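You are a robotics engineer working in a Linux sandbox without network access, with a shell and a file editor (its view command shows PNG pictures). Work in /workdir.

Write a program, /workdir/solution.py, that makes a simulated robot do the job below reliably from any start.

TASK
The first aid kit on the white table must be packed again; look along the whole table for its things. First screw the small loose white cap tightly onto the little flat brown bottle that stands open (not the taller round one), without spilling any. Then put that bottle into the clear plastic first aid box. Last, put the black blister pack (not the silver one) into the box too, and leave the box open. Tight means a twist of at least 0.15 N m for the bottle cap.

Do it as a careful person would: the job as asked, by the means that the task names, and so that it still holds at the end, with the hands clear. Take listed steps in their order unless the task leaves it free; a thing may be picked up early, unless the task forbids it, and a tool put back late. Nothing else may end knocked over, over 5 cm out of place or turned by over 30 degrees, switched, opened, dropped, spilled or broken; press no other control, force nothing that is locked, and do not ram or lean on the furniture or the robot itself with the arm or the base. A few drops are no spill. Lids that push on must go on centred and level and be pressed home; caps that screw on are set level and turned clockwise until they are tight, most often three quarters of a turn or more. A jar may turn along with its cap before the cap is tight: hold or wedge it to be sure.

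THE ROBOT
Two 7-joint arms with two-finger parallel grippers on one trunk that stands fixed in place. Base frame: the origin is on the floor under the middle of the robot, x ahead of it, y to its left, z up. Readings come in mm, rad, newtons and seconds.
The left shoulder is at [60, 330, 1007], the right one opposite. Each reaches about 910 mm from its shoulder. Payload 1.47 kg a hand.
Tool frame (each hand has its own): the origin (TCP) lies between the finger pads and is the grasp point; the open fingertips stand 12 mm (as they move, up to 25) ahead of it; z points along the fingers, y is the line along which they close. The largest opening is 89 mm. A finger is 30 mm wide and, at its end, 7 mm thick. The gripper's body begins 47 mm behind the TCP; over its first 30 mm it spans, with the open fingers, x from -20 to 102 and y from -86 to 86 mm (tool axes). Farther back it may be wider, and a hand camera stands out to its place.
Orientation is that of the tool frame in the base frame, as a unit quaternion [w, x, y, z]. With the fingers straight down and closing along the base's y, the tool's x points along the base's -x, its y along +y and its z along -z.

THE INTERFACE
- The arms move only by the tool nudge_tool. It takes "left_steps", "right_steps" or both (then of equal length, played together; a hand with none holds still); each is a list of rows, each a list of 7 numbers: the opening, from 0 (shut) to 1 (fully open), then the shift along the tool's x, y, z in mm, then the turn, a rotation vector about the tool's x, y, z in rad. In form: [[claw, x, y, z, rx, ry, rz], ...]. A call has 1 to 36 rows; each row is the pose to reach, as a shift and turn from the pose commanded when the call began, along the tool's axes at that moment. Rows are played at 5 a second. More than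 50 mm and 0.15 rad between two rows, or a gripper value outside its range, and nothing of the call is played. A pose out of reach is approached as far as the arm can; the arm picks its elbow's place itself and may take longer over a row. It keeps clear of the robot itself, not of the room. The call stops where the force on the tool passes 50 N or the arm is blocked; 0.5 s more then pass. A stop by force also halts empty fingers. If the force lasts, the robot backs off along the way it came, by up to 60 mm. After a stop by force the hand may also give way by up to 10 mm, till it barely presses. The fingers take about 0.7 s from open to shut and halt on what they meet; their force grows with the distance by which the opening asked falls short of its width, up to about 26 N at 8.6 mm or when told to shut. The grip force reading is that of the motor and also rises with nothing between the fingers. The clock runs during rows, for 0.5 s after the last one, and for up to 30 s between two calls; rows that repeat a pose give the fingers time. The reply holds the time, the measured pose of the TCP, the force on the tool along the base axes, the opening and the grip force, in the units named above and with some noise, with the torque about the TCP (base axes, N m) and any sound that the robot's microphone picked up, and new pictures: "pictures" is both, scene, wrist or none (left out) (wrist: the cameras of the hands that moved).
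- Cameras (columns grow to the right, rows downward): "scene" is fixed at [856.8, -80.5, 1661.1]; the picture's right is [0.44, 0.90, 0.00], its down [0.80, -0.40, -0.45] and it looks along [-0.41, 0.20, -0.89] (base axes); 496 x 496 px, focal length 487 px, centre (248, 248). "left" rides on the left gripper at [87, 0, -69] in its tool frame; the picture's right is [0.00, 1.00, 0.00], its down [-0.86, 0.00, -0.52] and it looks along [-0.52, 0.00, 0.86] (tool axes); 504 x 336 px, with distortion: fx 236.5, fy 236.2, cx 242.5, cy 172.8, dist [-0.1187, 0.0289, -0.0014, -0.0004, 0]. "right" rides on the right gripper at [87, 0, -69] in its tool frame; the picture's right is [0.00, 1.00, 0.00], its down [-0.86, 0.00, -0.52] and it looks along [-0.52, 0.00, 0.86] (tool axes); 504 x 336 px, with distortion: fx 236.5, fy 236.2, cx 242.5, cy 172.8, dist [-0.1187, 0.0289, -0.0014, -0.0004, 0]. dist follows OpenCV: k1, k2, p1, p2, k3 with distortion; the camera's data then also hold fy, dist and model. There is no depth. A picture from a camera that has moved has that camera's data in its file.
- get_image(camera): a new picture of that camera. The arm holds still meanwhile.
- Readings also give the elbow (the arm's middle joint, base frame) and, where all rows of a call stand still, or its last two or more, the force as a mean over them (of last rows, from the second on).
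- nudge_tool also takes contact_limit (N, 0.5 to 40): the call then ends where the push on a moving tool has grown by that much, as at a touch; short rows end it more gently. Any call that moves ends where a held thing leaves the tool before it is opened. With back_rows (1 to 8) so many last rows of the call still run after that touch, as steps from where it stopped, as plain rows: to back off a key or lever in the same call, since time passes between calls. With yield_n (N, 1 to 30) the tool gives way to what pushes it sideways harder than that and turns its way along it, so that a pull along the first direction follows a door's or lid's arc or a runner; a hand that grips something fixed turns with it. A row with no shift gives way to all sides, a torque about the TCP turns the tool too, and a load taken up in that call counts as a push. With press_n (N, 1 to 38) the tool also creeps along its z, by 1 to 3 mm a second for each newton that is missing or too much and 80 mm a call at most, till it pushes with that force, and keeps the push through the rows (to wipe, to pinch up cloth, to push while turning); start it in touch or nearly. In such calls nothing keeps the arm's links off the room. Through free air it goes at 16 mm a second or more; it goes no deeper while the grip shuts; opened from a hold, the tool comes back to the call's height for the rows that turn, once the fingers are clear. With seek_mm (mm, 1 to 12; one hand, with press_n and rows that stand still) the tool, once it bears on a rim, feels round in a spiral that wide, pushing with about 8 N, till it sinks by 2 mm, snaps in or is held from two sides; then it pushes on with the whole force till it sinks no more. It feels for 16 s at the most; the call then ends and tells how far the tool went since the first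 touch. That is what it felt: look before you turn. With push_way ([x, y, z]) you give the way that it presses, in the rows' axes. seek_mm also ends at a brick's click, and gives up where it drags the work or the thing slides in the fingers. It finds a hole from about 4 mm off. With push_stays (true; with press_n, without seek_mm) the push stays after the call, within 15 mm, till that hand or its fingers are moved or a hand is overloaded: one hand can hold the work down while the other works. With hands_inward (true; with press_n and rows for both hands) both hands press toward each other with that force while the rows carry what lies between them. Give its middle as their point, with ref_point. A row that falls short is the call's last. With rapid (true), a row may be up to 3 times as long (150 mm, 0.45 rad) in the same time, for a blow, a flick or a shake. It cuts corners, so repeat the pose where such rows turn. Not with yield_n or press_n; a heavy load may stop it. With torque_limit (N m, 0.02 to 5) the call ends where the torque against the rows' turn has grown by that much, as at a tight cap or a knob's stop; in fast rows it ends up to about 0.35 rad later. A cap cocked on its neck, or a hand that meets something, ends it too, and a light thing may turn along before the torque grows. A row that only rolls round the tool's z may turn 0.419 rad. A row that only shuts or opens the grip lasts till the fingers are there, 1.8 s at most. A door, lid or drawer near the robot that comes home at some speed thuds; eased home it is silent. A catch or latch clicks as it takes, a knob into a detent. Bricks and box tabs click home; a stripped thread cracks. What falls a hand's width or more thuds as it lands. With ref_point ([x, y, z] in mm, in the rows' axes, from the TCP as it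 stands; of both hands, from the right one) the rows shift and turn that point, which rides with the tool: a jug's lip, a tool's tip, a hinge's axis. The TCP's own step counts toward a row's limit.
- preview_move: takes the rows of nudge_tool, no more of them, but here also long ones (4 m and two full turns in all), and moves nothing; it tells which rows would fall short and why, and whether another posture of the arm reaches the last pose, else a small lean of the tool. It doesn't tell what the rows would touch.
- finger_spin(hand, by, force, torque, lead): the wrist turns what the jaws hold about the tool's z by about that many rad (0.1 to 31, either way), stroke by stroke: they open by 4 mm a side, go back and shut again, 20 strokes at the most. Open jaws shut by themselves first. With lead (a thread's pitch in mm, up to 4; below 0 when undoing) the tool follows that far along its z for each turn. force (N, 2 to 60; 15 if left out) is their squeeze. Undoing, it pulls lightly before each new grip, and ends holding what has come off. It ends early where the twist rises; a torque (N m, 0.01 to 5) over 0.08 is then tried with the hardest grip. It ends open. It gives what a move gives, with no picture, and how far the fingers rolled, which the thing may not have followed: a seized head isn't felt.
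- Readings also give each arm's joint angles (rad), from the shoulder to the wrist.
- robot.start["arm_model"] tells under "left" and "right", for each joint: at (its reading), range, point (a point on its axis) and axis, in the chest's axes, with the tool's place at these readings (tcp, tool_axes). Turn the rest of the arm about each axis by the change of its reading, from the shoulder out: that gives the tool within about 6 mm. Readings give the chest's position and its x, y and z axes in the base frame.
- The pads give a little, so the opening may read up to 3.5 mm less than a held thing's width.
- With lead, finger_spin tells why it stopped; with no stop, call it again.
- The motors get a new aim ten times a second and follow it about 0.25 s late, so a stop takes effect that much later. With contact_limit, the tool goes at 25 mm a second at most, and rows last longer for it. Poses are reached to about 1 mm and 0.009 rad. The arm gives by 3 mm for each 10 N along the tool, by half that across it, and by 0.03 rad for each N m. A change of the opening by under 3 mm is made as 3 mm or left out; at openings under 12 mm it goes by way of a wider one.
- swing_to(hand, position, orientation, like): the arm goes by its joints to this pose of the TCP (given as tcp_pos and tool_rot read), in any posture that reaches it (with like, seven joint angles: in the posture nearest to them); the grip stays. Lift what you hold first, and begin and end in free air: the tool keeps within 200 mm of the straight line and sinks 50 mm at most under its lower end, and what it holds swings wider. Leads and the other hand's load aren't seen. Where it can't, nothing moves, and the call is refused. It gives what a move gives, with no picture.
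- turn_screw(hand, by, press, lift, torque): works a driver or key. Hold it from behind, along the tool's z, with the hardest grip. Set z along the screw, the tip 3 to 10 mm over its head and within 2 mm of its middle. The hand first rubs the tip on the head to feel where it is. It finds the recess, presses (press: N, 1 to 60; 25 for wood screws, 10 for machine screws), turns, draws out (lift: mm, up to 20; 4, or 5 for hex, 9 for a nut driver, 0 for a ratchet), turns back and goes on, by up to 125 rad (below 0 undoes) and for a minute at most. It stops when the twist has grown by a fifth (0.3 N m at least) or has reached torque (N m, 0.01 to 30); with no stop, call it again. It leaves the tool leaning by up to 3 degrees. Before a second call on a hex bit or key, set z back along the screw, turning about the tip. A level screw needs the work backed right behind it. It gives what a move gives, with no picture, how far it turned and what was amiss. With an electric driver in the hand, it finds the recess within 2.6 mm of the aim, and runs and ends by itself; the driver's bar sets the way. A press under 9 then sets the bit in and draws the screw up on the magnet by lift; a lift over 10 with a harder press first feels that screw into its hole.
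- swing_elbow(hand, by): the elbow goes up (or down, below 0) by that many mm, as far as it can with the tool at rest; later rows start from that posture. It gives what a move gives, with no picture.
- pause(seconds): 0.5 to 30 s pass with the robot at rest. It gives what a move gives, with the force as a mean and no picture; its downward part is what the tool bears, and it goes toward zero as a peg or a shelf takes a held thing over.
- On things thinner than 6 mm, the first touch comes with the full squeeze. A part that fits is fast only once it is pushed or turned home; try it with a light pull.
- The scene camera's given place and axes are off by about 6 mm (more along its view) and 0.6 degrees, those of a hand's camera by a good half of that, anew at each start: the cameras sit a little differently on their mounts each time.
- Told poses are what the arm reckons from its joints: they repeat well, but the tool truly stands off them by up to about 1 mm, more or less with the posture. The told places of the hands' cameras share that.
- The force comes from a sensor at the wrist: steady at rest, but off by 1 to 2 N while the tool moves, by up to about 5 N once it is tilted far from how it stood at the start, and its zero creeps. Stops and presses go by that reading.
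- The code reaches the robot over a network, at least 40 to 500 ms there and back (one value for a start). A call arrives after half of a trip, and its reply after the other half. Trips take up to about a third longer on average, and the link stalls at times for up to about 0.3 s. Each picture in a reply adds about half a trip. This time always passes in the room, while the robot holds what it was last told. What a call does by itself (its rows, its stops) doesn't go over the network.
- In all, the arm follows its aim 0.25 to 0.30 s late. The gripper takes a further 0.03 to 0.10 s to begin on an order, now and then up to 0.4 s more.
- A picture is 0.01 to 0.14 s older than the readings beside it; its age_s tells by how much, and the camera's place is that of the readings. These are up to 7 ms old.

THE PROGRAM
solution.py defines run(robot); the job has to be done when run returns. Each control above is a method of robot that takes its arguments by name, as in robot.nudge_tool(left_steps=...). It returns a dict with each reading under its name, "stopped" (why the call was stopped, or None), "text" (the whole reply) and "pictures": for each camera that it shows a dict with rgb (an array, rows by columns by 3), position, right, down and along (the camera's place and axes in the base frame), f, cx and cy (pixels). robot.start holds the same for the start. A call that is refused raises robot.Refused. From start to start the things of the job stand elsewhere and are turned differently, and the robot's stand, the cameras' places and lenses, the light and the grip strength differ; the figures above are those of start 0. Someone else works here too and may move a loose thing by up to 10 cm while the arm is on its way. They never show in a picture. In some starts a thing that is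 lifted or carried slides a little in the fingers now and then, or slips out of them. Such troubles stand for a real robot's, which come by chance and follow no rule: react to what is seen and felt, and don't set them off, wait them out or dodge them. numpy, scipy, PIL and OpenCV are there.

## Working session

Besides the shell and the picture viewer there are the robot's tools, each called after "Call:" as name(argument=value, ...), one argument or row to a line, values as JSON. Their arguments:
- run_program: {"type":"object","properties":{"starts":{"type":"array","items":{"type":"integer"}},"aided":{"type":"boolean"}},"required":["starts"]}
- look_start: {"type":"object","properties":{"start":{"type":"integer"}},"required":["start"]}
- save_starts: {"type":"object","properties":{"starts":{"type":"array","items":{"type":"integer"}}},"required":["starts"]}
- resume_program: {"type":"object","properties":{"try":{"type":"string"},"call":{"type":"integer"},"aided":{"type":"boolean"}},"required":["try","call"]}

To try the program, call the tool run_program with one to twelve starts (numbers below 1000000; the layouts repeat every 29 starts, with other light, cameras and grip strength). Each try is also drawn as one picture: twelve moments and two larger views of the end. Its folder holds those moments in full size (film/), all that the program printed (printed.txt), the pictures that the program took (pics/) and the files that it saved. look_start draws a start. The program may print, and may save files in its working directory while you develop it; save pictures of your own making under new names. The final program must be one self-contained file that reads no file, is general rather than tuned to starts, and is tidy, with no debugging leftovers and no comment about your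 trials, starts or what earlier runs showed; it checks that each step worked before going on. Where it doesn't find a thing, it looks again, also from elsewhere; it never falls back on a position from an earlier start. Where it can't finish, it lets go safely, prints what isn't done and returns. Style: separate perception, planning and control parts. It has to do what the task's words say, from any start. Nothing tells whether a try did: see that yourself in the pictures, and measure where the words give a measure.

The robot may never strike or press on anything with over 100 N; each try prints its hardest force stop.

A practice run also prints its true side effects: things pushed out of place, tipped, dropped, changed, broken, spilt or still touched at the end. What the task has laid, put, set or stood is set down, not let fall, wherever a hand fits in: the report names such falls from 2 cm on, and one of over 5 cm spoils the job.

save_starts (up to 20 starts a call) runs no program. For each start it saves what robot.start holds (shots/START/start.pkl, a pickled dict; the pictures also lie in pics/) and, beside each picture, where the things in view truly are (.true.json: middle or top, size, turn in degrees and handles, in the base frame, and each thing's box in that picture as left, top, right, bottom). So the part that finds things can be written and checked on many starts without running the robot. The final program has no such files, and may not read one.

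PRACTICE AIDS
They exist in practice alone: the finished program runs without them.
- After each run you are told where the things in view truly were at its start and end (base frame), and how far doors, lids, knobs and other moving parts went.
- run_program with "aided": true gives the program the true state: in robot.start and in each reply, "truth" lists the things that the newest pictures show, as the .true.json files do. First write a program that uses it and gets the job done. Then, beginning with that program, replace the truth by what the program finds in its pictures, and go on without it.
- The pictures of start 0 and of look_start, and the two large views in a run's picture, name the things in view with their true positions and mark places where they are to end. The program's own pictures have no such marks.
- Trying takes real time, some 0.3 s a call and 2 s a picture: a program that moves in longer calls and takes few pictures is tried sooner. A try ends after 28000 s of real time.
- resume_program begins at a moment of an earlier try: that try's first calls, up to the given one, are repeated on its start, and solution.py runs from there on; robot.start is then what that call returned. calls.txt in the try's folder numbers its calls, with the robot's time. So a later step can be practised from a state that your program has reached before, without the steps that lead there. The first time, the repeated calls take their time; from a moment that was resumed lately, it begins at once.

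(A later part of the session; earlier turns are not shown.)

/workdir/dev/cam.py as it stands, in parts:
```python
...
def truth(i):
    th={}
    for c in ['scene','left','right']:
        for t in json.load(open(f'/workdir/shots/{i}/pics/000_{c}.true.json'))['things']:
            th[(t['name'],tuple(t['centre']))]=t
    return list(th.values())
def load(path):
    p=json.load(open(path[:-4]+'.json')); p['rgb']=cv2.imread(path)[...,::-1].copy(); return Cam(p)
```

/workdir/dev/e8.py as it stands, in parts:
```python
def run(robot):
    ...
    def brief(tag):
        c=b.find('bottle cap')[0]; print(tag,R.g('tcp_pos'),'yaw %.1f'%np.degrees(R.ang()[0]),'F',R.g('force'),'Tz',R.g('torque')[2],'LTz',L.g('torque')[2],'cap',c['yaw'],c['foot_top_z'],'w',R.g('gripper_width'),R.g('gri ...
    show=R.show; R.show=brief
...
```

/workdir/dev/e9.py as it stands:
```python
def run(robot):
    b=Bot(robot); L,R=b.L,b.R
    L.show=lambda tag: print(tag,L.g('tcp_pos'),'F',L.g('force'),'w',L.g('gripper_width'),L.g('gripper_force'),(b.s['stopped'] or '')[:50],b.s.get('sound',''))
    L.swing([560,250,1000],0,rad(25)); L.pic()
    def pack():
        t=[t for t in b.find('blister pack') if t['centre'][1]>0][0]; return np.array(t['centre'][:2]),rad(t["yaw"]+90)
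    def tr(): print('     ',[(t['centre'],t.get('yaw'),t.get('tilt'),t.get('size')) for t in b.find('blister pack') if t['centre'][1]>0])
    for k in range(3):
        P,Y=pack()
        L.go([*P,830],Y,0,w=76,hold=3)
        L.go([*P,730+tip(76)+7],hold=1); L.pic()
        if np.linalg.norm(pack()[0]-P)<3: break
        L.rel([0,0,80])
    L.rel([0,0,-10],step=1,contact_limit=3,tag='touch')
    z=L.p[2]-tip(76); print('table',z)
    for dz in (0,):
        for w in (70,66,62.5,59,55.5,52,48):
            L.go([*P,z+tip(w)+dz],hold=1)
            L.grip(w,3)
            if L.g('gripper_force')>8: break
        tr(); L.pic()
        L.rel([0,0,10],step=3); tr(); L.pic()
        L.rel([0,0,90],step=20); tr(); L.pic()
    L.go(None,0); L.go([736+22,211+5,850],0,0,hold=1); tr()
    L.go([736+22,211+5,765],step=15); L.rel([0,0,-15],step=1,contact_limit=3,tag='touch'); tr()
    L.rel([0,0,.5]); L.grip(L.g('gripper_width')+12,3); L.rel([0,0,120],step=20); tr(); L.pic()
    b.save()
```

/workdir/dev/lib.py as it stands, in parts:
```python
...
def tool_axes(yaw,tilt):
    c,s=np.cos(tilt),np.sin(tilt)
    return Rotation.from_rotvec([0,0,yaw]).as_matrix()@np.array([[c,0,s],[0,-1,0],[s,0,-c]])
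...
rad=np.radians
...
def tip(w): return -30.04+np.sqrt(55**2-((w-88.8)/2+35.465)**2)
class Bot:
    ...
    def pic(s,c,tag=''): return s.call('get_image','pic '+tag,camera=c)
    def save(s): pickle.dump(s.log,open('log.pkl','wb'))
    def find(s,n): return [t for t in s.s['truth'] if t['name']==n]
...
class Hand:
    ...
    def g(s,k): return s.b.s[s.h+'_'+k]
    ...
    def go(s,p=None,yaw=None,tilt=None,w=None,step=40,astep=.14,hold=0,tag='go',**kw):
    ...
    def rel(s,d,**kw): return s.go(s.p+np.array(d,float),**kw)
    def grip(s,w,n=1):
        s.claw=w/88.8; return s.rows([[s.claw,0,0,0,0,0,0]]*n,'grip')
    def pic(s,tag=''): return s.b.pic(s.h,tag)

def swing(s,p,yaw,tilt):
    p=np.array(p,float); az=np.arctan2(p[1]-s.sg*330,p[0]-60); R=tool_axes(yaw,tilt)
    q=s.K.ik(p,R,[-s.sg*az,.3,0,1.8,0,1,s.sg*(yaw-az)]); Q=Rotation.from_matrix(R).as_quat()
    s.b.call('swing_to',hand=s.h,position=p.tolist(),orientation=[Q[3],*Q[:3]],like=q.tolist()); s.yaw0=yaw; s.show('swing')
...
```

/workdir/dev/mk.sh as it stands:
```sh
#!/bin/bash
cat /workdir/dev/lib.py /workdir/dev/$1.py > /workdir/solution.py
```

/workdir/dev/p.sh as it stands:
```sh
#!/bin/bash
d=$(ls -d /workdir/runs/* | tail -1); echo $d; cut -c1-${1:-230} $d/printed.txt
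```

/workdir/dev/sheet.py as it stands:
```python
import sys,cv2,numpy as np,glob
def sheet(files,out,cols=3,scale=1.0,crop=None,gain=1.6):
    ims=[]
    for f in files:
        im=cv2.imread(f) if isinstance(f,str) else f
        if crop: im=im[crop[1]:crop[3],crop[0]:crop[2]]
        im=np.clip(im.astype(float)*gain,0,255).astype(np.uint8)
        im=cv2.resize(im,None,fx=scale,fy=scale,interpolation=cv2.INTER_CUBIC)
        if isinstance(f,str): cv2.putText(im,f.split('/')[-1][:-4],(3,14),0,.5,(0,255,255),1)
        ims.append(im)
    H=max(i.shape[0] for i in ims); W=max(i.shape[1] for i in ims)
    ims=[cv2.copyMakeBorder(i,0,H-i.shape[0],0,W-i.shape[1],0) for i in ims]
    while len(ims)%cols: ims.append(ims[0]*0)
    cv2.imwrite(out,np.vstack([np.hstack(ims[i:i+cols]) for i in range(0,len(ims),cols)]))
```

```bash
cd /workdir; python3 - <<'E'
import pickle,glob,sys
sys.path.insert(0,'dev')
log=pickle.load(open('runs/016_start6/log.pkl','rb'))
for tag,r in log:
    if r.get('stopped'): print(tag,r['stopped'])
for tag,r in log[12:20]:
    print(tag,r.get('left_tcp_pos'),r.get('left_force'),r.get('left_torque'),r.get('left_gripper_width'),r.get('left_tool_rot'))
from sheet import sheet
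f=sorted(glob.glob('runs/016_start6/pics/*_left.png'))[2:6]
sheet(f,'v/a.png',cols=2,scale=3.0,gain=2.2,crop=(120,140,380,300))
E
```

```text
touch stopped in row 10 (left hand): the force on the tool changed by as much as was asked; the commanded pose now lies on the row's line, as far along as the tool got
grip stopped in row 3 (left hand): the force on the tool passed its limit at 50 N (the readings are from after the stop); the commanded pose is now the measured one
grip stopped in row 3 (left hand): the held thing left the tool; the commanded pose is now the measured one
touch stopped in row 9 (left hand): the force on the tool changed by as much as was asked; the commanded pose now lies on the row's line, as far along as the tool got
go [590.7, 239.4, 751.1] [0.3, 0.1, 0.6] [-0.02, 0.04, -0.01] 62.7 [0.002, 0.183, 0.983, 0.001]
grip [591.9, 239.7, 752.4] [0.9, 0.3, 2.2] [0.0, -0.01, 0.0] 59.1 [0.0, 0.182, 0.983, 0.0]
go [590.8, 239.9, 752.7] [0.8, -0.1, 2.7] [-0.03, -0.02, -0.01] 59.1 [0.0, 0.183, 0.983, 0.0]
grip [591.6, 241.0, 754.4] [0.6, 0.6, 6.6] [0.05, -0.01, -0.03] 56.8 [0.002, 0.183, 0.983, 0.002]
go [591.1, 240.3, 753.5] [1.8, 1.5, 6.5] [0.17, 0.04, -0.04] 57.1 [0.003, 0.183, 0.983, 0.0]
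grip [591.3, 239.2, 755.9] [0.0, -0.7, 3.0] [0.04, 0.0, -0.02] 52.4 [0.002, 0.186, 0.983, 0.005]
go [591.7, 240.0, 755.6] [-0.6, -0.2, 6.1] [0.06, 0.02, -0.01] 53.2 [0.001, 0.186, 0.983, -0.001]
grip [592.7, 240.1, 756.0] [0.9, 0.3, 5.7] [0.16, 0.04, 0.01] 50.4 [0.005, 0.185, 0.983, 0.001]
```

View /workdir/v/a.png

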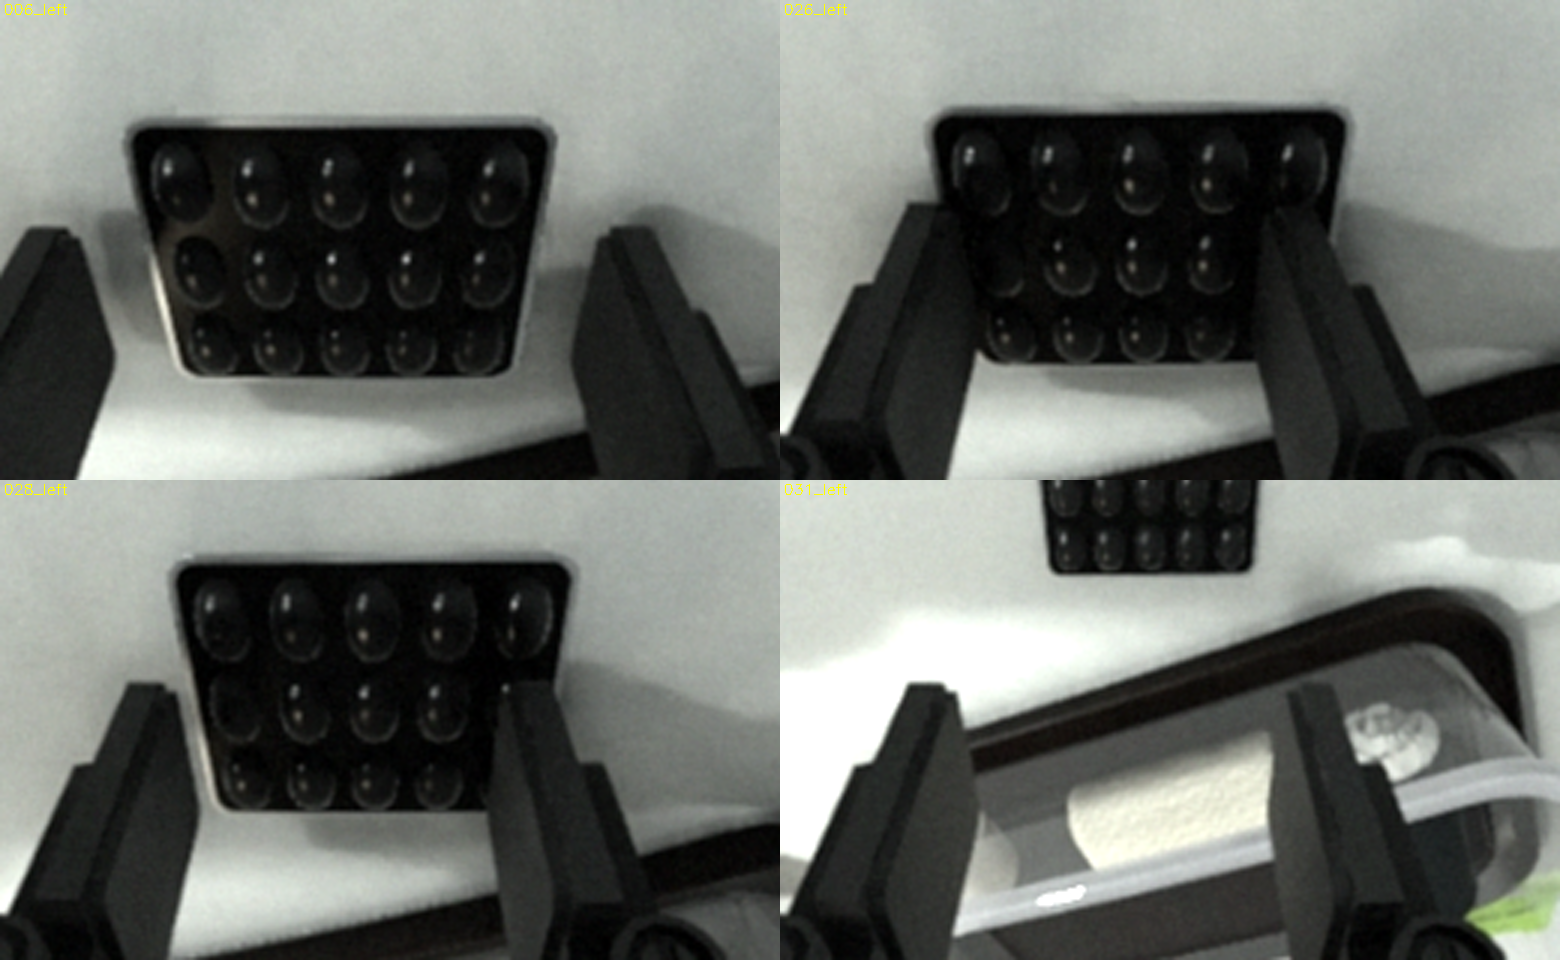

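```bash
cd /workdir; cat > dev/e10.py <<'E'
def run(robot):
    b=Bot(robot); L,R=b.L,b.R
    quiet=lambda tag: None
    loud=lambda tag: print(tag,L.g('tcp_pos'),'F',L.g('force'),'w',L.g('gripper_width'),L.g('gripper_force'),(b.s['stopped'] or '')[22:70])
    L.show=quiet
    L.swing([520,350,1000],0,rad(25)); L.pic()
    def item(): return [t for t in b.find('blister pack') if t['centre'][1]>0][0]
    def tr(): t=item(); print('     ',t['centre'],t.get('yaw'),t.get('tilt'),t.get('foot_top_z'))
    for tilt in (20,35,50):
      for side in (0,1):
        t=item(); P=np.array(t['centre'][:2]); Y=rad((t['yaw']+90*side+90)%180-90); W=(59,64)[side]; w0=W+9
        print('tilt',tilt,'side',side,'yaw',np.degrees(Y))
        A=tool_axes(Y,rad(tilt)); off=lambda w:A@[-14,0,tip(w)]
        L.go(np.r_[P,790]-off(w0),Y,rad(tilt),w=w0,hold=3)
        L.go(np.r_[P,735]-off(w0),hold=1)
        L.rel([0,0,-10],step=1,contact_limit=2,tag='touch')
        c=L.p+off(w0); print('table',c)
        c[:2]=P; L.show=loud
        for w in (W+5,W+1.5,W-2,W-5.5):
            L.claw=w/88.8; L.go(c-off(w)+[0,0,-.2],Y,rad(tilt),hold=3)
            if L.g('gripper_force')>8: break
        L.rel([0,0,10],step=3); tr(); L.pic(); L.show=quiet
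        L.rel([0,0,-9.5],step=3); L.claw=w0/88.8; L.go(c-off(w0)+[0,0,1],hold=3); L.rel([0,0,60]); L.pic()
    b.save()
E
dev/mk.sh e10; python3 - <<'E'
import sys; sys.path.insert(0,'dev')
from cam import *
for i in range(29):
    T=truth(i); bx=[t for t in T if t['name']=='first aid box'][0]['centre']
    k=[t for t in T if t['name']=='blister pack' and t['centre'][1]>0]; bo=[t for t in T if t['name']=='antiseptic bottle']
    print(i,bx[:2],'pack',[(t['centre'][0]-bx[0],t['centre'][1]-bx[1],t.get('yaw')) for t in k],'bottle',[(t['centre'][0]-bx[0],t['centre'][1]-bx[1],t.get('yaw')) for t in bo])
E
```

```text
0 [736.0, 211.0] pack [(-144.0, 111.0, -7.0)] bottle [(-96.0, -259.0, -103.0)]
1 [686.0, 261.0] pack [(-153.0, 162.0, -47.0)] bottle [(-146.0, -264.0, 58.0)]
2 [736.0, 211.0] pack [(-20.0, 210.0, 146.0)] bottle [(-200.0, -42.0, -73.0)]
3 [736.0, 211.0] pack [(-146.0, 186.0, 82.0)] bottle [(-184.0, -337.0, -121.0)]
4 [636.0, 211.0] pack [(-180.0, 181.0, 88.0)] bottle [(110.0, -254.0, -75.0)]
5 [686.0, 211.0] pack [(-161.0, 51.0, -150.0)] bottle [(-155.0, -35.0, 154.0)]
6 [736.0, 211.0] pack [(-145.0, 29.0, 69.0)] bottle [(-57.0, -220.0, 52.0)]
7 [686.0, 211.0] pack [(-191.0, 109.0, -126.0)] bottle [(-146.0, -413.0, -127.0)]
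8 [786.0, 211.0] pack [(-100.0, 215.0, -62.0)] bottle [(-187.0, -32.0, 52.0)]
9 [536.0, 211.0] pack [(-173.0, 192.0, 61.0)] bottle [(96.0, -384.0, -13.0)]
10 [786.0, 261.0] pack [(-100.0, 217.0, -67.0)] bottle [(-197.0, -216.0, 63.0)]
11 [736.0, 211.0] pack [(-154.0, 154.0, 117.0)] bottle [(-190.0, -103.0, 72.0)]
12 [636.0, 211.0] pack [(-181.0, 185.0, 61.0)] bottle [(-118.0, -88.0, 92.0)]
13 [736.0, 211.0] pack [(-164.0, 96.0, 116.0)] bottle [(-102.0, -250.0, -149.0)]
14 [786.0, 211.0] pack [(-179.0, 136.0, 152.0)] bottle [(-48.0, -446.0, 69.0)]
15 [736.0, 211.0] pack [(-180.0, 181.0, -113.0)] bottle [(-141.0, 15.0, -52.0)]
16 [786.0, 211.0] pack [(-163.0, 91.0, 176.0)] bottle [(-37.0, -180.0, 121.0)]
17 [786.0, 211.0] pack [(-169.0, 123.0, 137.0)] bottle [(-162.0, -59.0, -146.0)]
18 [686.0, 211.0] pack [(-198.0, 166.0, -151.0)] bottle [(-151.0, -9.0, -142.0)]
19 [736.0, 211.0] pack [(-158.0, 120.0, -171.0)] bottle [(-10.0, -434.0, 144.0)]
20 [736.0, 261.0] pack [(-111.0, 190.0, -67.0)] bottle [(-124.0, -42.0, 109.0)]
21 [736.0, 211.0] pack [(-155.0, 94.0, 138.0)] bottle [(48.0, -237.0, -120.0)]
22 [686.0, 211.0] pack [(-183.0, 163.0, 124.0)] bottle [(-162.0, -115.0, 19.0)]
23 [736.0, 211.0] pack [(25.0, 187.0, -116.0)] bottle [(-65.0, -394.0, 110.0)]
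24 [736.0, 261.0] pack [(-174.0, 41.0, -92.0)] bottle [(-123.0, -163.0, 24.0)]
25 [736.0, 211.0] pack [(-116.0, 185.0, 124.0)] bottle [(-177.0, -11.0, -1.0)]
26 [686.0, 211.0] pack [(-189.0, 167.0, 52.0)] bottle [(-170.0, -14.0, -176.0)]
27 [736.0, 211.0] pack [(-154.0, 89.0, 178.0)] bottle [(-180.0, -72.0, -21.0)]
28 [686.0, 211.0] pack [(-83.0, 180.0, -141.0)] bottle [(-104.0, -443.0, -155.0)]
```

Call:
run_program(
  starts=[4],
  aided=true,
)

```text
start 4: the program ran to its end; ended at 131 s after 80 calls; force stops 2, the hardest at 51 N; side effects: pressed on wall back with the arm or base; picture: runs/017_start4/film.png
truly, at the start (base frame, mm): antiseptic bottle middle [746.0, -43.0, 773.0], turned -75.0 degrees; first aid box middle [636.0, 211.0, 770.0], turned 1.0 degrees; blister pack middle [456.0, 392.0, 732.0], turned 88.0 degrees; bottle cap middle [510.0, -110.0, 737.0], turned 0.0 degrees; gauze bandage middle [594.0, 217.0, 751.0]; surgical tape roll middle [589.0, 130.0, 757.0], turned 90.0 degrees; cotton wool roll middle [637.0, 288.0, 753.0]; contents list middle [485.0, -345.0, 731.0], its own corners [[438.0, -422.0, 730.0], [543.0, -415.0, 730.0], [532.0, -268.0, 730.0], [428.0, -275.0, 731.0]], 100% lying open
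truly, at the end (base frame, mm): antiseptic bottle middle [746.0, -43.0, 773.0], turned -75.0 degrees; first aid box middle [636.0, 211.0, 770.0], turned 1.0 degrees; blister pack middle [461.0, 390.0, 732.0], turned 87.0 degrees; gauze bandage middle [594.0, 217.0, 751.0]; cotton wool roll middle [637.0, 288.0, 753.0]; first aid lid middle [636.0, 210.0, 736.0], turned -179.0 degrees; surgical tape roll middle [589.0, 130.0, 757.0], turned 90.0 degrees; wipe sachet middle [744.0, 307.0, 732.0]; burn gel sachet middle [798.0, 280.0, 732.0]; plaster strip middle [768.0, 172.0, 731.0], its own corners [[725.0, 106.0, 731.0], [811.0, 106.0, 731.0], [811.0, 238.0, 731.0], [725.0, 238.0, 730.0]], 100% lying open; crepe bandage middle [680.0, 48.0, 750.0]; clear plastic bag middle [793.0, 168.0, 732.0]; bottle cap middle [510.0, -110.0, 737.0], turned 0.0 degrees; gauze swab middle [793.0, 136.0, 732.0], its own corners [[768.0, 93.0, 734.0], [836.0, 112.0, 731.0], [817.0, 179.0, 732.0], [750.0, 160.0, 732.0]], 100% lying open
[0.1, -0.9, 3.0] w 66.0 0.1 
go [460.8, 391.6, 755.1] F [-0.5, 0.9, 2.1] w 63.1 2.9  hand): the held thing left the tool; the comman
go [461.8, 390.4, 758.9] F [2.3, 0.2, 2.8] w 55.7 18.3  hand): the force on the tool passed its limit a
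go [460.7, 390.2, 766.3] F [0.2, -0.4, -0.1] w 57.6 0.1 
      [455.0, 390.0, 732.0] 87.0 0 [730.0, 734.0]
tilt 35 side 0 yaw 87.0
table [456.86765483 391.18281735 731.37438266]
go [455.4, 391.2, 755.7] F [0.3, 0.2, 1.0] w 64.1 0.0 
go [456.2, 390.2, 756.2] F [0.7, 1.3, 2.8] w 60.7 0.5 
go [455.2, 390.5, 756.4] F [-0.1, 0.5, 1.7] w 60.5 0.3  hand): the held thing left the tool; the comman
go [456.2, 389.8, 756.8] F [0.2, 0.1, 1.3] w 58.1 16.6 
go [455.5, 389.8, 767.1] F [0.5, 0.5, 0.9] w 58.1 17.0 
      [456.0, 391.0, 743.0] 87.0 0 [740.0, 745.0]
tilt 35 side 1 yaw -3.0000000000000004
table [456.10224152 395.07325342 766.59069033]
go [456.9, 389.8, 789.1] F [0.3, -0.5, 0.6] w 68.9 0.0 t hand): the arm was blocked (forearm on somethi
go [456.3, 382.1, 790.1] F [0.2, -0.6, 0.5] w 66.0 0.0  hand): the arm was blocked (forearm on somethin
go [456.3, 381.4, 790.3] F [0.0, -0.2, 0.6] w 61.9 0.1  hand): the arm was blocked (forearm on somethin
go [455.7, 376.6, 790.3] F [0.2, -0.2, 0.9] w 58.8 0.0  hand): the arm was blocked (forearm on somethin
go [455.6, 376.0, 800.2] F [-0.1, -0.2, 0.3] w 58.8 0.0 
      [457.0, 391.0, 732.0] 87.0 0 [730.0, 734.0]
tilt 50 side 0 yaw 87.0
table [456.88742421 391.58438055 728.81604079]
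go [456.4, 385.2, 752.5] F [0.0, 1.5, 3.7] w 64.1 0.7 
go [457.1, 383.6, 753.0] F [1.2, 0.3, 2.8] w 60.0 0.1 
go [456.4, 383.5, 754.2] F [0.6, 0.3, 1.4] w 57.1 0.1  hand): the force on the tool passed its limit a
go [456.8, 383.2, 754.3] F [0.4, 0.3, 4.0] w 53.5 1.4 
go [456.4, 382.9, 763.5] F [0.4, 0.3, 1.3] w 53.5 1.5 
      [461.0, 390.0, 741.0] 87.0 0 [739.0, 744.0]
tilt 50 side 1 yaw -3.0000000000000004
table [455.84187648 381.26721112 777.19200606]
go [450.5, 368.4, 799.3] F [0.3, -0.6, 0.7] w 68.9 0.1  hand): the arm was blocked; the commanded pose 
go [450.0, 367.7, 799.3] F [0.5, -0.1, 0.4] w 66.0 0.0  hand): the arm was blocked (forearm on somethin
go [449.5, 357.8, 799.4] F [0.5, -0.3, 0.5] w 61.9 0.0  hand): the arm was blocked (forearm on somethin
go [448.9, 358.1, 799.6] F [0.3, -0.1, 0.5] w 58.8 0.1  hand): the arm was blocked (forearm on somethin
go [446.8, 344.4, 799.3] F [0.4, -0.1, 0.1] w 58.8 0.0  hand): the arm was blocked (forearm on somethin
      [461.0, 390.0, 732.0] 87.0 0 [730.0, 734.0]
```

```bash
cd /workdir; dev/p.sh 150 | head -30
```

```text
/workdir/runs/017_start4
tilt 20 side 0 yaw 88.0
table [456.46666725 391.71822423 731.43595648]
go [456.2, 398.8, 754.7] F [1.8, 0.0, 2.8] w 64.1 0.4 
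go [455.6, 397.9, 755.4] F [-0.1, 0.2, 2.9] w 60.5 0.1 
go [456.5, 397.7, 756.7] F [0.5, 0.1, 2.6] w 57.1 0.3  hand): the held thing left the tool; the comman
go [456.1, 397.7, 757.1] F [-0.2, -0.9, 3.8] w 55.9 1.2 
go [456.4, 397.4, 758.1] F [-0.1, 0.2, 0.9] w 52.8 0.0  hand): the held thing left the tool; the comman
      [457.0, 392.0, 732.0] 88.0 0 [730.0, 734.0]
tilt 20 side 1 yaw -3.0000000000000004
table [454.65786149 390.17430362 731.51653203]
go [461.9, 391.1, 754.3] F [0.4, -0.7, 0.8] w 68.9 0.1 
go [461.2, 390.3, 754.3] F [0.1, -0.9, 3.0] w 66.0 0.1 
go [460.8, 391.6, 755.1] F [-0.5, 0.9, 2.1] w 63.1 2.9  hand): the held thing left the tool; the comman
go [461.8, 390.4, 758.9] F [2.3, 0.2, 2.8] w 55.7 18.3  hand): the force on the tool passed its limit a
go [460.7, 390.2, 766.3] F [0.2, -0.4, -0.1] w 57.6 0.1 
      [455.0, 390.0, 732.0] 87.0 0 [730.0, 734.0]
tilt 35 side 0 yaw 87.0
table [456.86765483 391.18281735 731.37438266]
go [455.4, 391.2, 755.7] F [0.3, 0.2, 1.0] w 64.1 0.0 
go [456.2, 390.2, 756.2] F [0.7, 1.3, 2.8] w 60.7 0.5 
go [455.2, 390.5, 756.4] F [-0.1, 0.5, 1.7] w 60.5 0.3  hand): the held thing left the tool; the comman
go [456.2, 389.8, 756.8] F [0.2, 0.1, 1.3] w 58.1 16.6 
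go [455.5, 389.8, 767.1] F [0.5, 0.5, 0.9] w 58.1 17.0 
      [456.0, 391.0, 743.0] 87.0 0 [740.0, 745.0]
tilt 35 side 1 yaw -3.0000000000000004
table [456.10224152 395.07325342 766.59069033]
go [456.9, 389.8, 789.1] F [0.3, -0.5, 0.6] w 68.9 0.0 t hand): the arm was blocked (forearm on somethi
go [456.3, 382.1, 790.1] F [0.2, -0.6, 0.5] w 66.0 0.0  hand): the arm was blocked (forearm on somethin
go [456.3, 381.4, 790.3] F [0.0, -0.2, 0.6] w 61.9 0.1  hand): the arm was blocked (forearm on somethin
```

```bash
cd /workdir; python3 - <<'E'
import pickle,glob,sys,numpy as np
sys.path.insert(0,'dev')
log=pickle.load(open('runs/017_start4/log.pkl','rb'))
for i,(tag,r) in enumerate(log):
    if 'left_joint angles' in r and (i in range(26,46) or i>64): print(i,tag,r['left_tcp_pos'],np.round(r['left_joint angles'],2).tolist(),r['left_elbow'],(r['stopped'] or '')[30:70])
from sheet import sheet
f=sorted(glob.glob('runs/017_start4/pics/*_left.png'))[2:]
sheet([f[0],f[4],f[8],f[9]],'v/a.png',cols=2,scale=2.4,gain=2.0,crop=(100,120,400,310))
E
```

```text
26 go [461.8, 390.3, 813.3] [-0.23, -0.03, 0.14, 2.73, 0.5, 0.11, -0.64] [103.2, 332.8, 1301.1] 
28 go [456.4, 391.6, 813.5] [-0.63, 0.17, 0.74, 2.44, -0.98, 0.91, 2.38] [150.8, 352.0, 1290.0] 
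29 go [456.8, 391.7, 758.1] [-0.56, 0.36, 0.66, 2.4, -1.18, 0.92, 2.57] [198.2, 379.0, 1266.1] 
30 touch [456.9, 391.8, 754.9] [-0.56, 0.37, 0.65, 2.4, -1.2, 0.91, 2.58] [200.0, 379.9, 1265.1] the force on the tool changed by as much
31 go [455.4, 391.2, 755.7] [-0.56, 0.37, 0.65, 2.41, -1.19, 0.91, 2.58] [199.0, 378.9, 1266.0] 
32 go [456.2, 390.2, 756.2] [-0.55, 0.37, 0.65, 2.4, -1.19, 0.93, 2.58] [200.9, 379.1, 1264.9] 
33 go [455.2, 390.5, 756.4] [-0.55, 0.36, 0.65, 2.41, -1.19, 0.92, 2.58] [199.2, 377.9, 1266.2] the held thing left the tool; the comman
34 go [456.2, 389.8, 756.8] [-0.55, 0.37, 0.65, 2.4, -1.19, 0.92, 2.58] [199.2, 377.9, 1266.2] 
35 go [455.5, 389.8, 767.1] [-0.56, 0.33, 0.67, 2.41, -1.15, 0.92, 2.55] [189.9, 373.9, 1271.0] 
37 go [456.0, 389.8, 757.3] [-0.55, 0.36, 0.65, 2.41, -1.18, 0.92, 2.58] [198.0, 377.1, 1265.9] 
38 go [456.1, 392.1, 756.5] [-0.55, 0.36, 0.64, 2.41, -1.19, 0.91, 2.58] [199.0, 377.9, 1266.1] 
39 go [455.1, 392.1, 815.9] [-0.6, 0.15, 0.71, 2.44, -0.97, 0.9, 2.37] [147.0, 348.0, 1291.0] 
41 go [458.1, 391.7, 817.4] [-1.22, 0.48, 1.39, 2.42, -1.25, 1.2, 2.5] [158.1, 448.1, 1261.9] the arm was blocked (forearm on somethin
42 go [457.4, 395.0, 798.6] [-1.1, 0.46, 1.24, 2.42, -1.27, 1.14, 2.53] [171.2, 436.9, 1262.1] the arm was blocked (forearm on somethin
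43 touch [457.5, 395.0, 789.0] [-1.06, 0.49, 1.2, 2.42, -1.3, 1.14, 2.56] [177.9, 441.1, 1256.9] 
44 go [456.9, 389.8, 789.1] [-1.64, 0.34, 1.39, 2.66, -2.13, 0.43, 2.08] [103.9, 439.1, 1280.1]  the arm was blocked (forearm on somethi
45 go [456.3, 382.1, 790.1] [-1.61, 0.3, 1.36, 2.66, -2.2, 0.36, 2.09] [106.9, 428.9, 1284.0] the arm was blocked (forearm on somethin
65 go [455.5, 385.9, 812.3] [-2.27, -0.28, 2.51, 2.4, -0.9, 0.93, 2.47] [163.0, 255.8, 1276.0] 
67 go [455.7, 375.6, 813.0] [-1.93, 0.33, 1.66, 2.73, -3.0, 0.41, 2.59] [77.1, 434.0, 1285.9]  the arm was blocked (forearm on somethi
68 go [450.5, 378.5, 800.1] [-1.83, 0.35, 1.52, 2.74, -3.03, 0.44, 2.57] [84.9, 442.0, 1282.0] the arm was blocked (forearm on somethin
69 touch [451.4, 381.5, 799.2] [-1.82, 0.33, 1.52, 2.73, -3.05, 0.43, 2.62] [86.1, 438.3, 1283.0] the arm was blocked (forearm on somethin
70 go [450.5, 368.4, 799.3] [-1.81, 0.33, 1.55, 2.75, -3.0, 0.46, 2.57] [87.9, 434.8, 1283.9] the arm was blocked; the commanded pose 
71 go [450.0, 367.7, 799.3] [-1.81, 0.3, 1.56, 2.75, -3.05, 0.44, 2.63] [89.9, 426.9, 1287.1] the arm was blocked (forearm on somethin
72 go [449.5, 357.8, 799.4] [-1.8, 0.33, 1.56, 2.75, -3.01, 0.44, 2.56] [88.9, 436.0, 1283.9] the arm was blocked (forearm on somethin
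73 go [448.9, 358.1, 799.6] [-1.81, 0.31, 1.57, 2.75, -3.05, 0.43, 2.61] [90.0, 428.9, 1285.9] the arm was blocked (forearm on somethin
74 go [446.8, 344.4, 799.3] [-1.8, 0.34, 1.59, 2.76, -3.0, 0.44, 2.56] [88.9, 435.1, 1284.0] the arm was blocked (forearm on somethin
76 go [446.8, 343.8, 798.2] [-1.78, 0.32, 1.58, 2.75, -3.05, 0.43, 2.63] [92.1, 430.0, 1285.0] the arm was blocked (forearm on somethin
77 go [446.9, 336.3, 797.0] [-1.75, 0.34, 1.56, 2.76, -2.99, 0.44, 2.56] [94.0, 436.0, 1283.0] the arm was blocked (forearm on somethin
78 go [445.7, 334.6, 805.8] [-1.85, 0.36, 1.64, 2.76, -2.95, 0.4, 2.5] [82.9, 441.3, 1281.9] the arm was blocked; the commanded pose 
```

View /workdir/v/a.png

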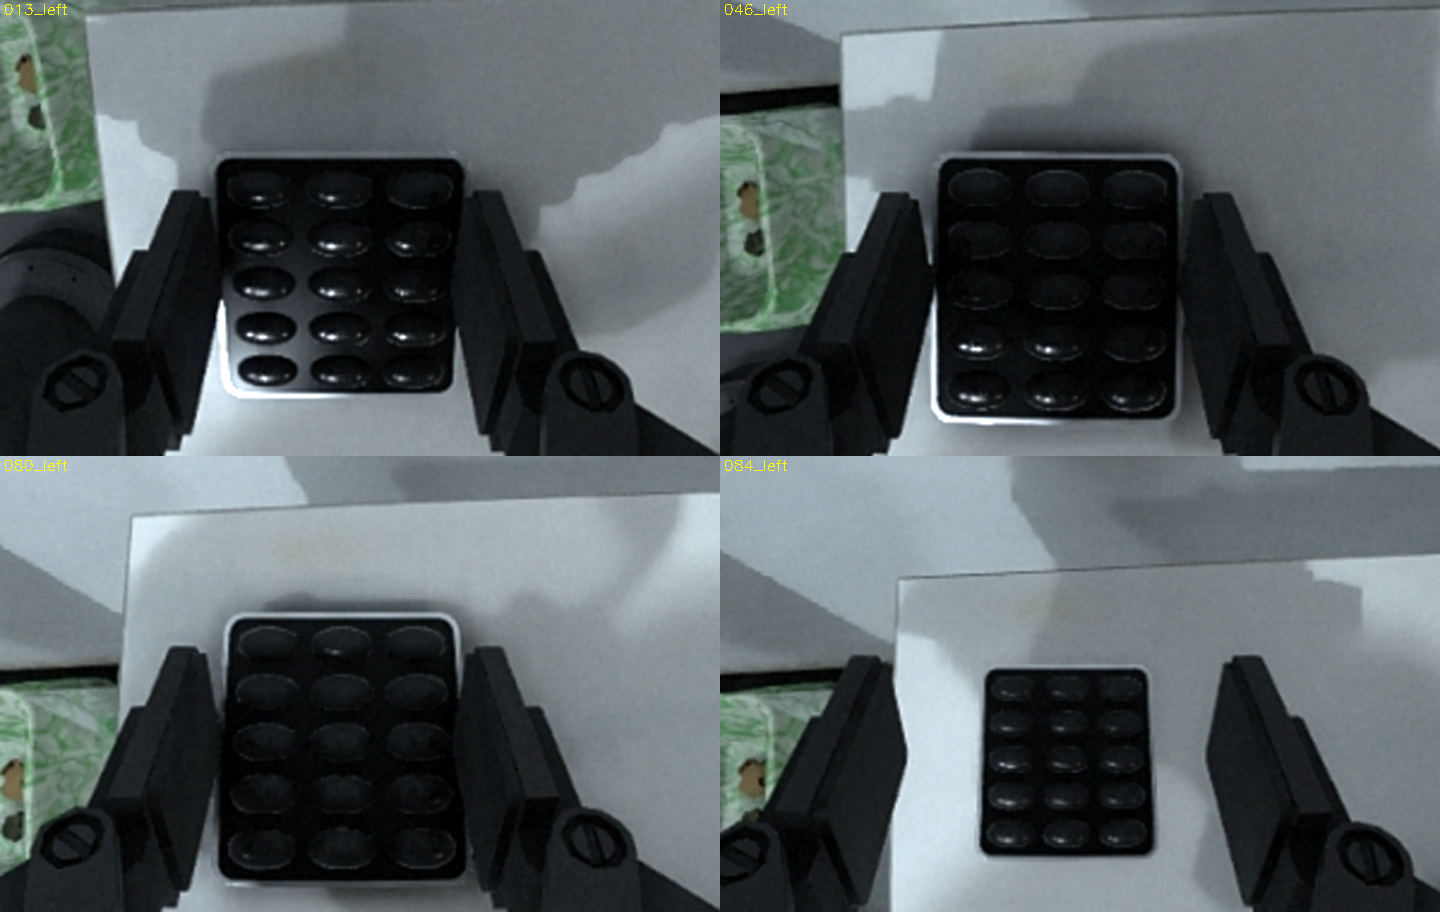

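```bash
cd /workdir; cat > dev/e10.py <<'E'
def run(robot):
    b=Bot(robot); L,R=b.L,b.R
    quiet=lambda tag: None
    loud=lambda tag: print(tag,L.g('tcp_pos')[2],'F',L.g('force'),'T',L.g('torque')[:2],'w',L.g('gripper_width'),L.g('gripper_force'),(b.s['stopped'] or '')[30:60])
    L.show=quiet
    L.swing([520,350,1000],0,rad(0)); L.pic()
    def item(): return [t for t in b.find('blister pack') if t['centre'][1]>0][0]
    def tr(): t=item(); print('     ',t['centre'],t.get('yaw'),t.get('tilt'),t.get('foot_top_z'))
    for tilt,side,deep in ((0,0,2),(0,0,4),(0,1,3),(15,0,3),(25,0,3),(25,1,3),(35,1,3),(35,0,3)):
        t=item(); P=np.array(t['centre'][:2]); Y=rad(t['yaw']%180+90*side); W=(59,64)[side]; w0=W+9
        print('tilt',tilt,'side',side,'deep',deep)
        A=tool_axes(Y,rad(tilt)); off=lambda w:A@[-15*(tilt>0),0,tip(w)]
        L.go(np.r_[P,790]-off(w0),Y,rad(tilt),w=w0,hold=3)
        L.go(np.r_[P,735]-off(w0),hold=1)
        L.rel([0,0,-10],step=1,contact_limit=2,tag='touch')
        c=L.p+off(w0); print('table',c[2])
        c[:2]=P; L.show=loud
        L.go(c-off(w0)+[0,0,-deep],Y,rad(tilt),hold=2)
        for w in (W+4,W-3):
            L.grip(w,4)
        L.show=quiet; L.rel([0,0,12],step=3); loud('up'); tr()
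        L.go(c-off(W)+[0,0,1],step=3); L.claw=w0/88.8; L.go(c-off(w0)+[0,0,2],hold=3); L.rel([0,0,60])
    b.save()
E
dev/mk.sh e10
```

```text
(no output)
```

Call:
run_program(
  starts=[4],
  aided=true,
)

```text
start 4: the program ran to its end; ended at 147 s after 82 calls; force stops 0; side effects: none; picture: runs/018_start4/film.png
truly, at the start (base frame, mm): antiseptic bottle middle [746.0, -43.0, 773.0], turned -75.0 degrees; first aid box middle [636.0, 211.0, 770.0], turned 1.0 degrees; blister pack middle [456.0, 392.0, 732.0], turned 88.0 degrees; bottle cap middle [510.0, -110.0, 737.0], turned 0.0 degrees; gauze bandage middle [594.0, 217.0, 751.0]; surgical tape roll middle [589.0, 130.0, 757.0], turned 90.0 degrees; cotton wool roll middle [637.0, 288.0, 753.0]; contents list middle [485.0, -345.0, 731.0], its own corners [[438.0, -422.0, 730.0], [543.0, -415.0, 730.0], [532.0, -268.0, 730.0], [428.0, -275.0, 731.0]], 100% lying open
truly, at the end (base frame, mm): antiseptic bottle middle [746.0, -43.0, 773.0], turned -75.0 degrees; first aid box middle [636.0, 211.0, 770.0], turned 1.0 degrees; blister pack middle [465.0, 398.0, 732.0], turned 88.0 degrees; cotton wool roll middle [637.0, 288.0, 753.0]; gauze bandage middle [594.0, 217.0, 751.0]; first aid lid middle [636.0, 210.0, 736.0], turned -179.0 degrees; surgical tape roll middle [589.0, 130.0, 757.0], turned 90.0 degrees; wipe sachet middle [744.0, 307.0, 732.0]; burn gel sachet middle [798.0, 280.0, 732.0]; plaster strip middle [768.0, 172.0, 731.0], its own corners [[725.0, 106.0, 731.0], [811.0, 106.0, 731.0], [811.0, 238.0, 731.0], [725.0, 238.0, 730.0]], 100% lying open; bottle cap middle [510.0, -110.0, 737.0], turned 0.0 degrees; clear plastic bag middle [793.0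, 168.0, 732.0]; crepe bandage middle [680.0, 48.0, 750.0]; gauze swab middle [793.0, 136.0, 732.0], its own corners [[768.0, 93.0, 734.0], [836.0, 112.0, 731.0], [817.0, 179.0, 732.0], [750.0, 160.0, 732.0]], 100% lying open; contents list middle [485.0, -345.0, 731.0], its own corners [[438.0, -422.0, 730.0], [543.0, -415.0, 730.0], [532.0, -268.0, 730.0], [428.0, -275.0, 731.0]], 100% lying open
.7 0.0 
      [458.0, 393.0, 732.0] 88.0 0 [730.0, 734.0]
tilt 0 side 0 deep 4
table 731.0834297055032
go 749.8 F [-0.7, -0.3, 7.7] T [-0.1, -0.08] w 68.4 2.3 
grip 751.5 F [-0.1, -0.4, 9.8] T [-0.1, -0.05] w 61.7 2.9 
grip 752.8 F [-0.1, 0.0, 1.5] T [0.01, -0.02] w 59.5 0.3 the held thing left the tool; 
up 765.0 F [0.0, -0.3, 0.1] T [0.04, 0.0] w 55.7 0.1 
      [462.0, 393.0, 732.0] 88.0 0 [730.0, 734.0]
tilt 0 side 1 deep 3
table 731.3461897406816
go 748.4 F [-1.4, -0.4, 6.2] T [0.09, 0.05] w 73.2 1.8 
grip 750.4 F [-0.1, 0.1, 0.1] T [-0.03, -0.03] w 68.4 0.0 the held thing left the tool; 
grip 752.3 F [-0.3, -0.3, 4.0] T [0.15, 0.0] w 60.7 1.6 
up 762.3 F [-0.3, -0.3, 0.3] T [0.05, -0.05] w 60.7 0.0 
      [463.0, 396.0, 732.0] 88.0 0 [730.0, 734.0]
tilt 15 side 0 deep 3
table 731.1457105311952
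go 753.0 F [-0.4, -0.3, 6.4] T [-0.12, 0.01] w 67.9 1.0 
grip 754.2 F [-1.9, -0.5, 9.3] T [-0.06, 0.13] w 63.1 2.9 
grip 755.6 F [-1.7, -0.2, 11.7] T [-0.09, 0.05] w 57.6 26.0 
up 756.3 F [-0.1, -0.2, 1.6] T [0.01, -0.05] w 56.4 0.0 the held thing left the tool; 
      [467.0, 395.0, 732.0] 88.0 0 [730.0, 734.0]
tilt 25 side 0 deep 3
table 730.9164911119609
go 754.0 F [-2.4, 0.1, 8.5] T [-0.14, 0.07] w 68.9 3.1 
grip 756.2 F [-0.1, 0.0, 0.5] T [-0.06, -0.04] w 63.1 0.2 the held thing left the tool; 
grip 756.6 F [-0.7, -0.2, 3.7] T [-0.06, -0.02] w 58.1 16.3 
up 767.4 F [-0.1, -0.2, 0.3] T [-0.03, -0.04] w 58.1 16.2 
      [469.0, 395.0, 743.0] 88.0 0 [741.0, 745.0]
tilt 25 side 1 deep 3
table 731.2515711437054
go 753.1 F [-3.7, 1.4, 7.6] T [-0.1, -0.01] w 73.9 2.2 
grip 754.4 F [-0.2, 0.0, 1.2] T [-0.05, -0.02] w 67.9 0.3 the held thing left the tool; 
grip 755.6 F [-0.5, -0.8, 5.5] T [0.0, -0.06] w 62.9 15.6 
up 766.0 F [-0.3, -0.5, -0.5] T [0.04, -0.03] w 62.9 14.7 
      [467.0, 396.0, 743.0] 88.0 0 [740.0, 745.0]
tilt 35 side 1 deep 3
table 730.9171138957525
go 753.7 F [-3.3, -1.2, 8.1] T [-0.21, 0.02] w 73.2 1.5 
grip 755.0 F [-2.4, -2.3, 10.5] T [-0.29, 0.0] w 68.4 2.0 
grip 756.1 F [-0.1, 1.0, 11.4] T [-0.25, -0.03] w 63.1 15.3 
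up 763.1 F [0.1, 0.0, -0.1] T [-0.03, 0.0] w 63.1 15.8 
      [463.0, 397.0, 739.0] 89.0 0 [737.0, 741.0]
tilt 35 side 0 deep 3
table 730.5008062270609
go 754.5 F [0.4, 1.6, 8.3] T [-0.11, 0.12] w 68.4 1.7 
grip 756.3 F [-0.2, -0.2, 12.8] T [-0.16, 0.13] w 58.8 2.2 
grip 756.7 F [0.2, -1.9, 13.3] T [-0.14, 0.23] w 58.3 18.1 
up 763.8 F [0.3, 0.2, 1.1] T [-0.14, 0.0] w 58.1 18.0 
      [464.0, 398.0, 739.0] 88.0 0 [737.0, 742.0]
```

```bash
cd /workdir; dev/p.sh 150 | head -28
```

```text
/workdir/runs/018_start4
tilt 0 side 0 deep 2
table 731.0834297055032
go 749.9 F [-0.4, -1.0, 3.3] T [-0.03, -0.16] w 68.4 0.9 
grip 751.1 F [1.3, -1.4, 4.2] T [0.07, -0.22] w 64.1 1.6 
grip 754.3 F [-0.9, -0.3, 2.6] T [0.01, -0.08] w 53.5 4.7 the held thing left the tool; 
up 765.2 F [-0.3, -0.1, -0.4] T [0.01, -0.04] w 55.7 0.0 
      [458.0, 393.0, 732.0] 88.0 0 [730.0, 734.0]
tilt 0 side 0 deep 4
table 731.0834297055032
go 749.8 F [-0.7, -0.3, 7.7] T [-0.1, -0.08] w 68.4 2.3 
grip 751.5 F [-0.1, -0.4, 9.8] T [-0.1, -0.05] w 61.7 2.9 
grip 752.8 F [-0.1, 0.0, 1.5] T [0.01, -0.02] w 59.5 0.3 the held thing left the tool; 
up 765.0 F [0.0, -0.3, 0.1] T [0.04, 0.0] w 55.7 0.1 
      [462.0, 393.0, 732.0] 88.0 0 [730.0, 734.0]
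tilt 0 side 1 deep 3
table 731.3461897406816
go 748.4 F [-1.4, -0.4, 6.2] T [0.09, 0.05] w 73.2 1.8 
grip 750.4 F [-0.1, 0.1, 0.1] T [-0.03, -0.03] w 68.4 0.0 the held thing left the tool; 
grip 752.3 F [-0.3, -0.3, 4.0] T [0.15, 0.0] w 60.7 1.6 
up 762.3 F [-0.3, -0.3, 0.3] T [0.05, -0.05] w 60.7 0.0 
      [463.0, 396.0, 732.0] 88.0 0 [730.0, 734.0]
tilt 15 side 0 deep 3
table 731.1457105311952
go 753.0 F [-0.4, -0.3, 6.4] T [-0.12, 0.01] w 67.9 1.0 
grip 754.2 F [-1.9, -0.5, 9.3] T [-0.06, 0.13] w 63.1 2.9 
grip 755.6 F [-1.7, -0.2, 11.7] T [-0.09, 0.05] w 57.6 26.0 
up 756.3 F [-0.1, -0.2, 1.6] T [0.01, -0.05] w 56.4 0.0 the held thing left the tool; 
```

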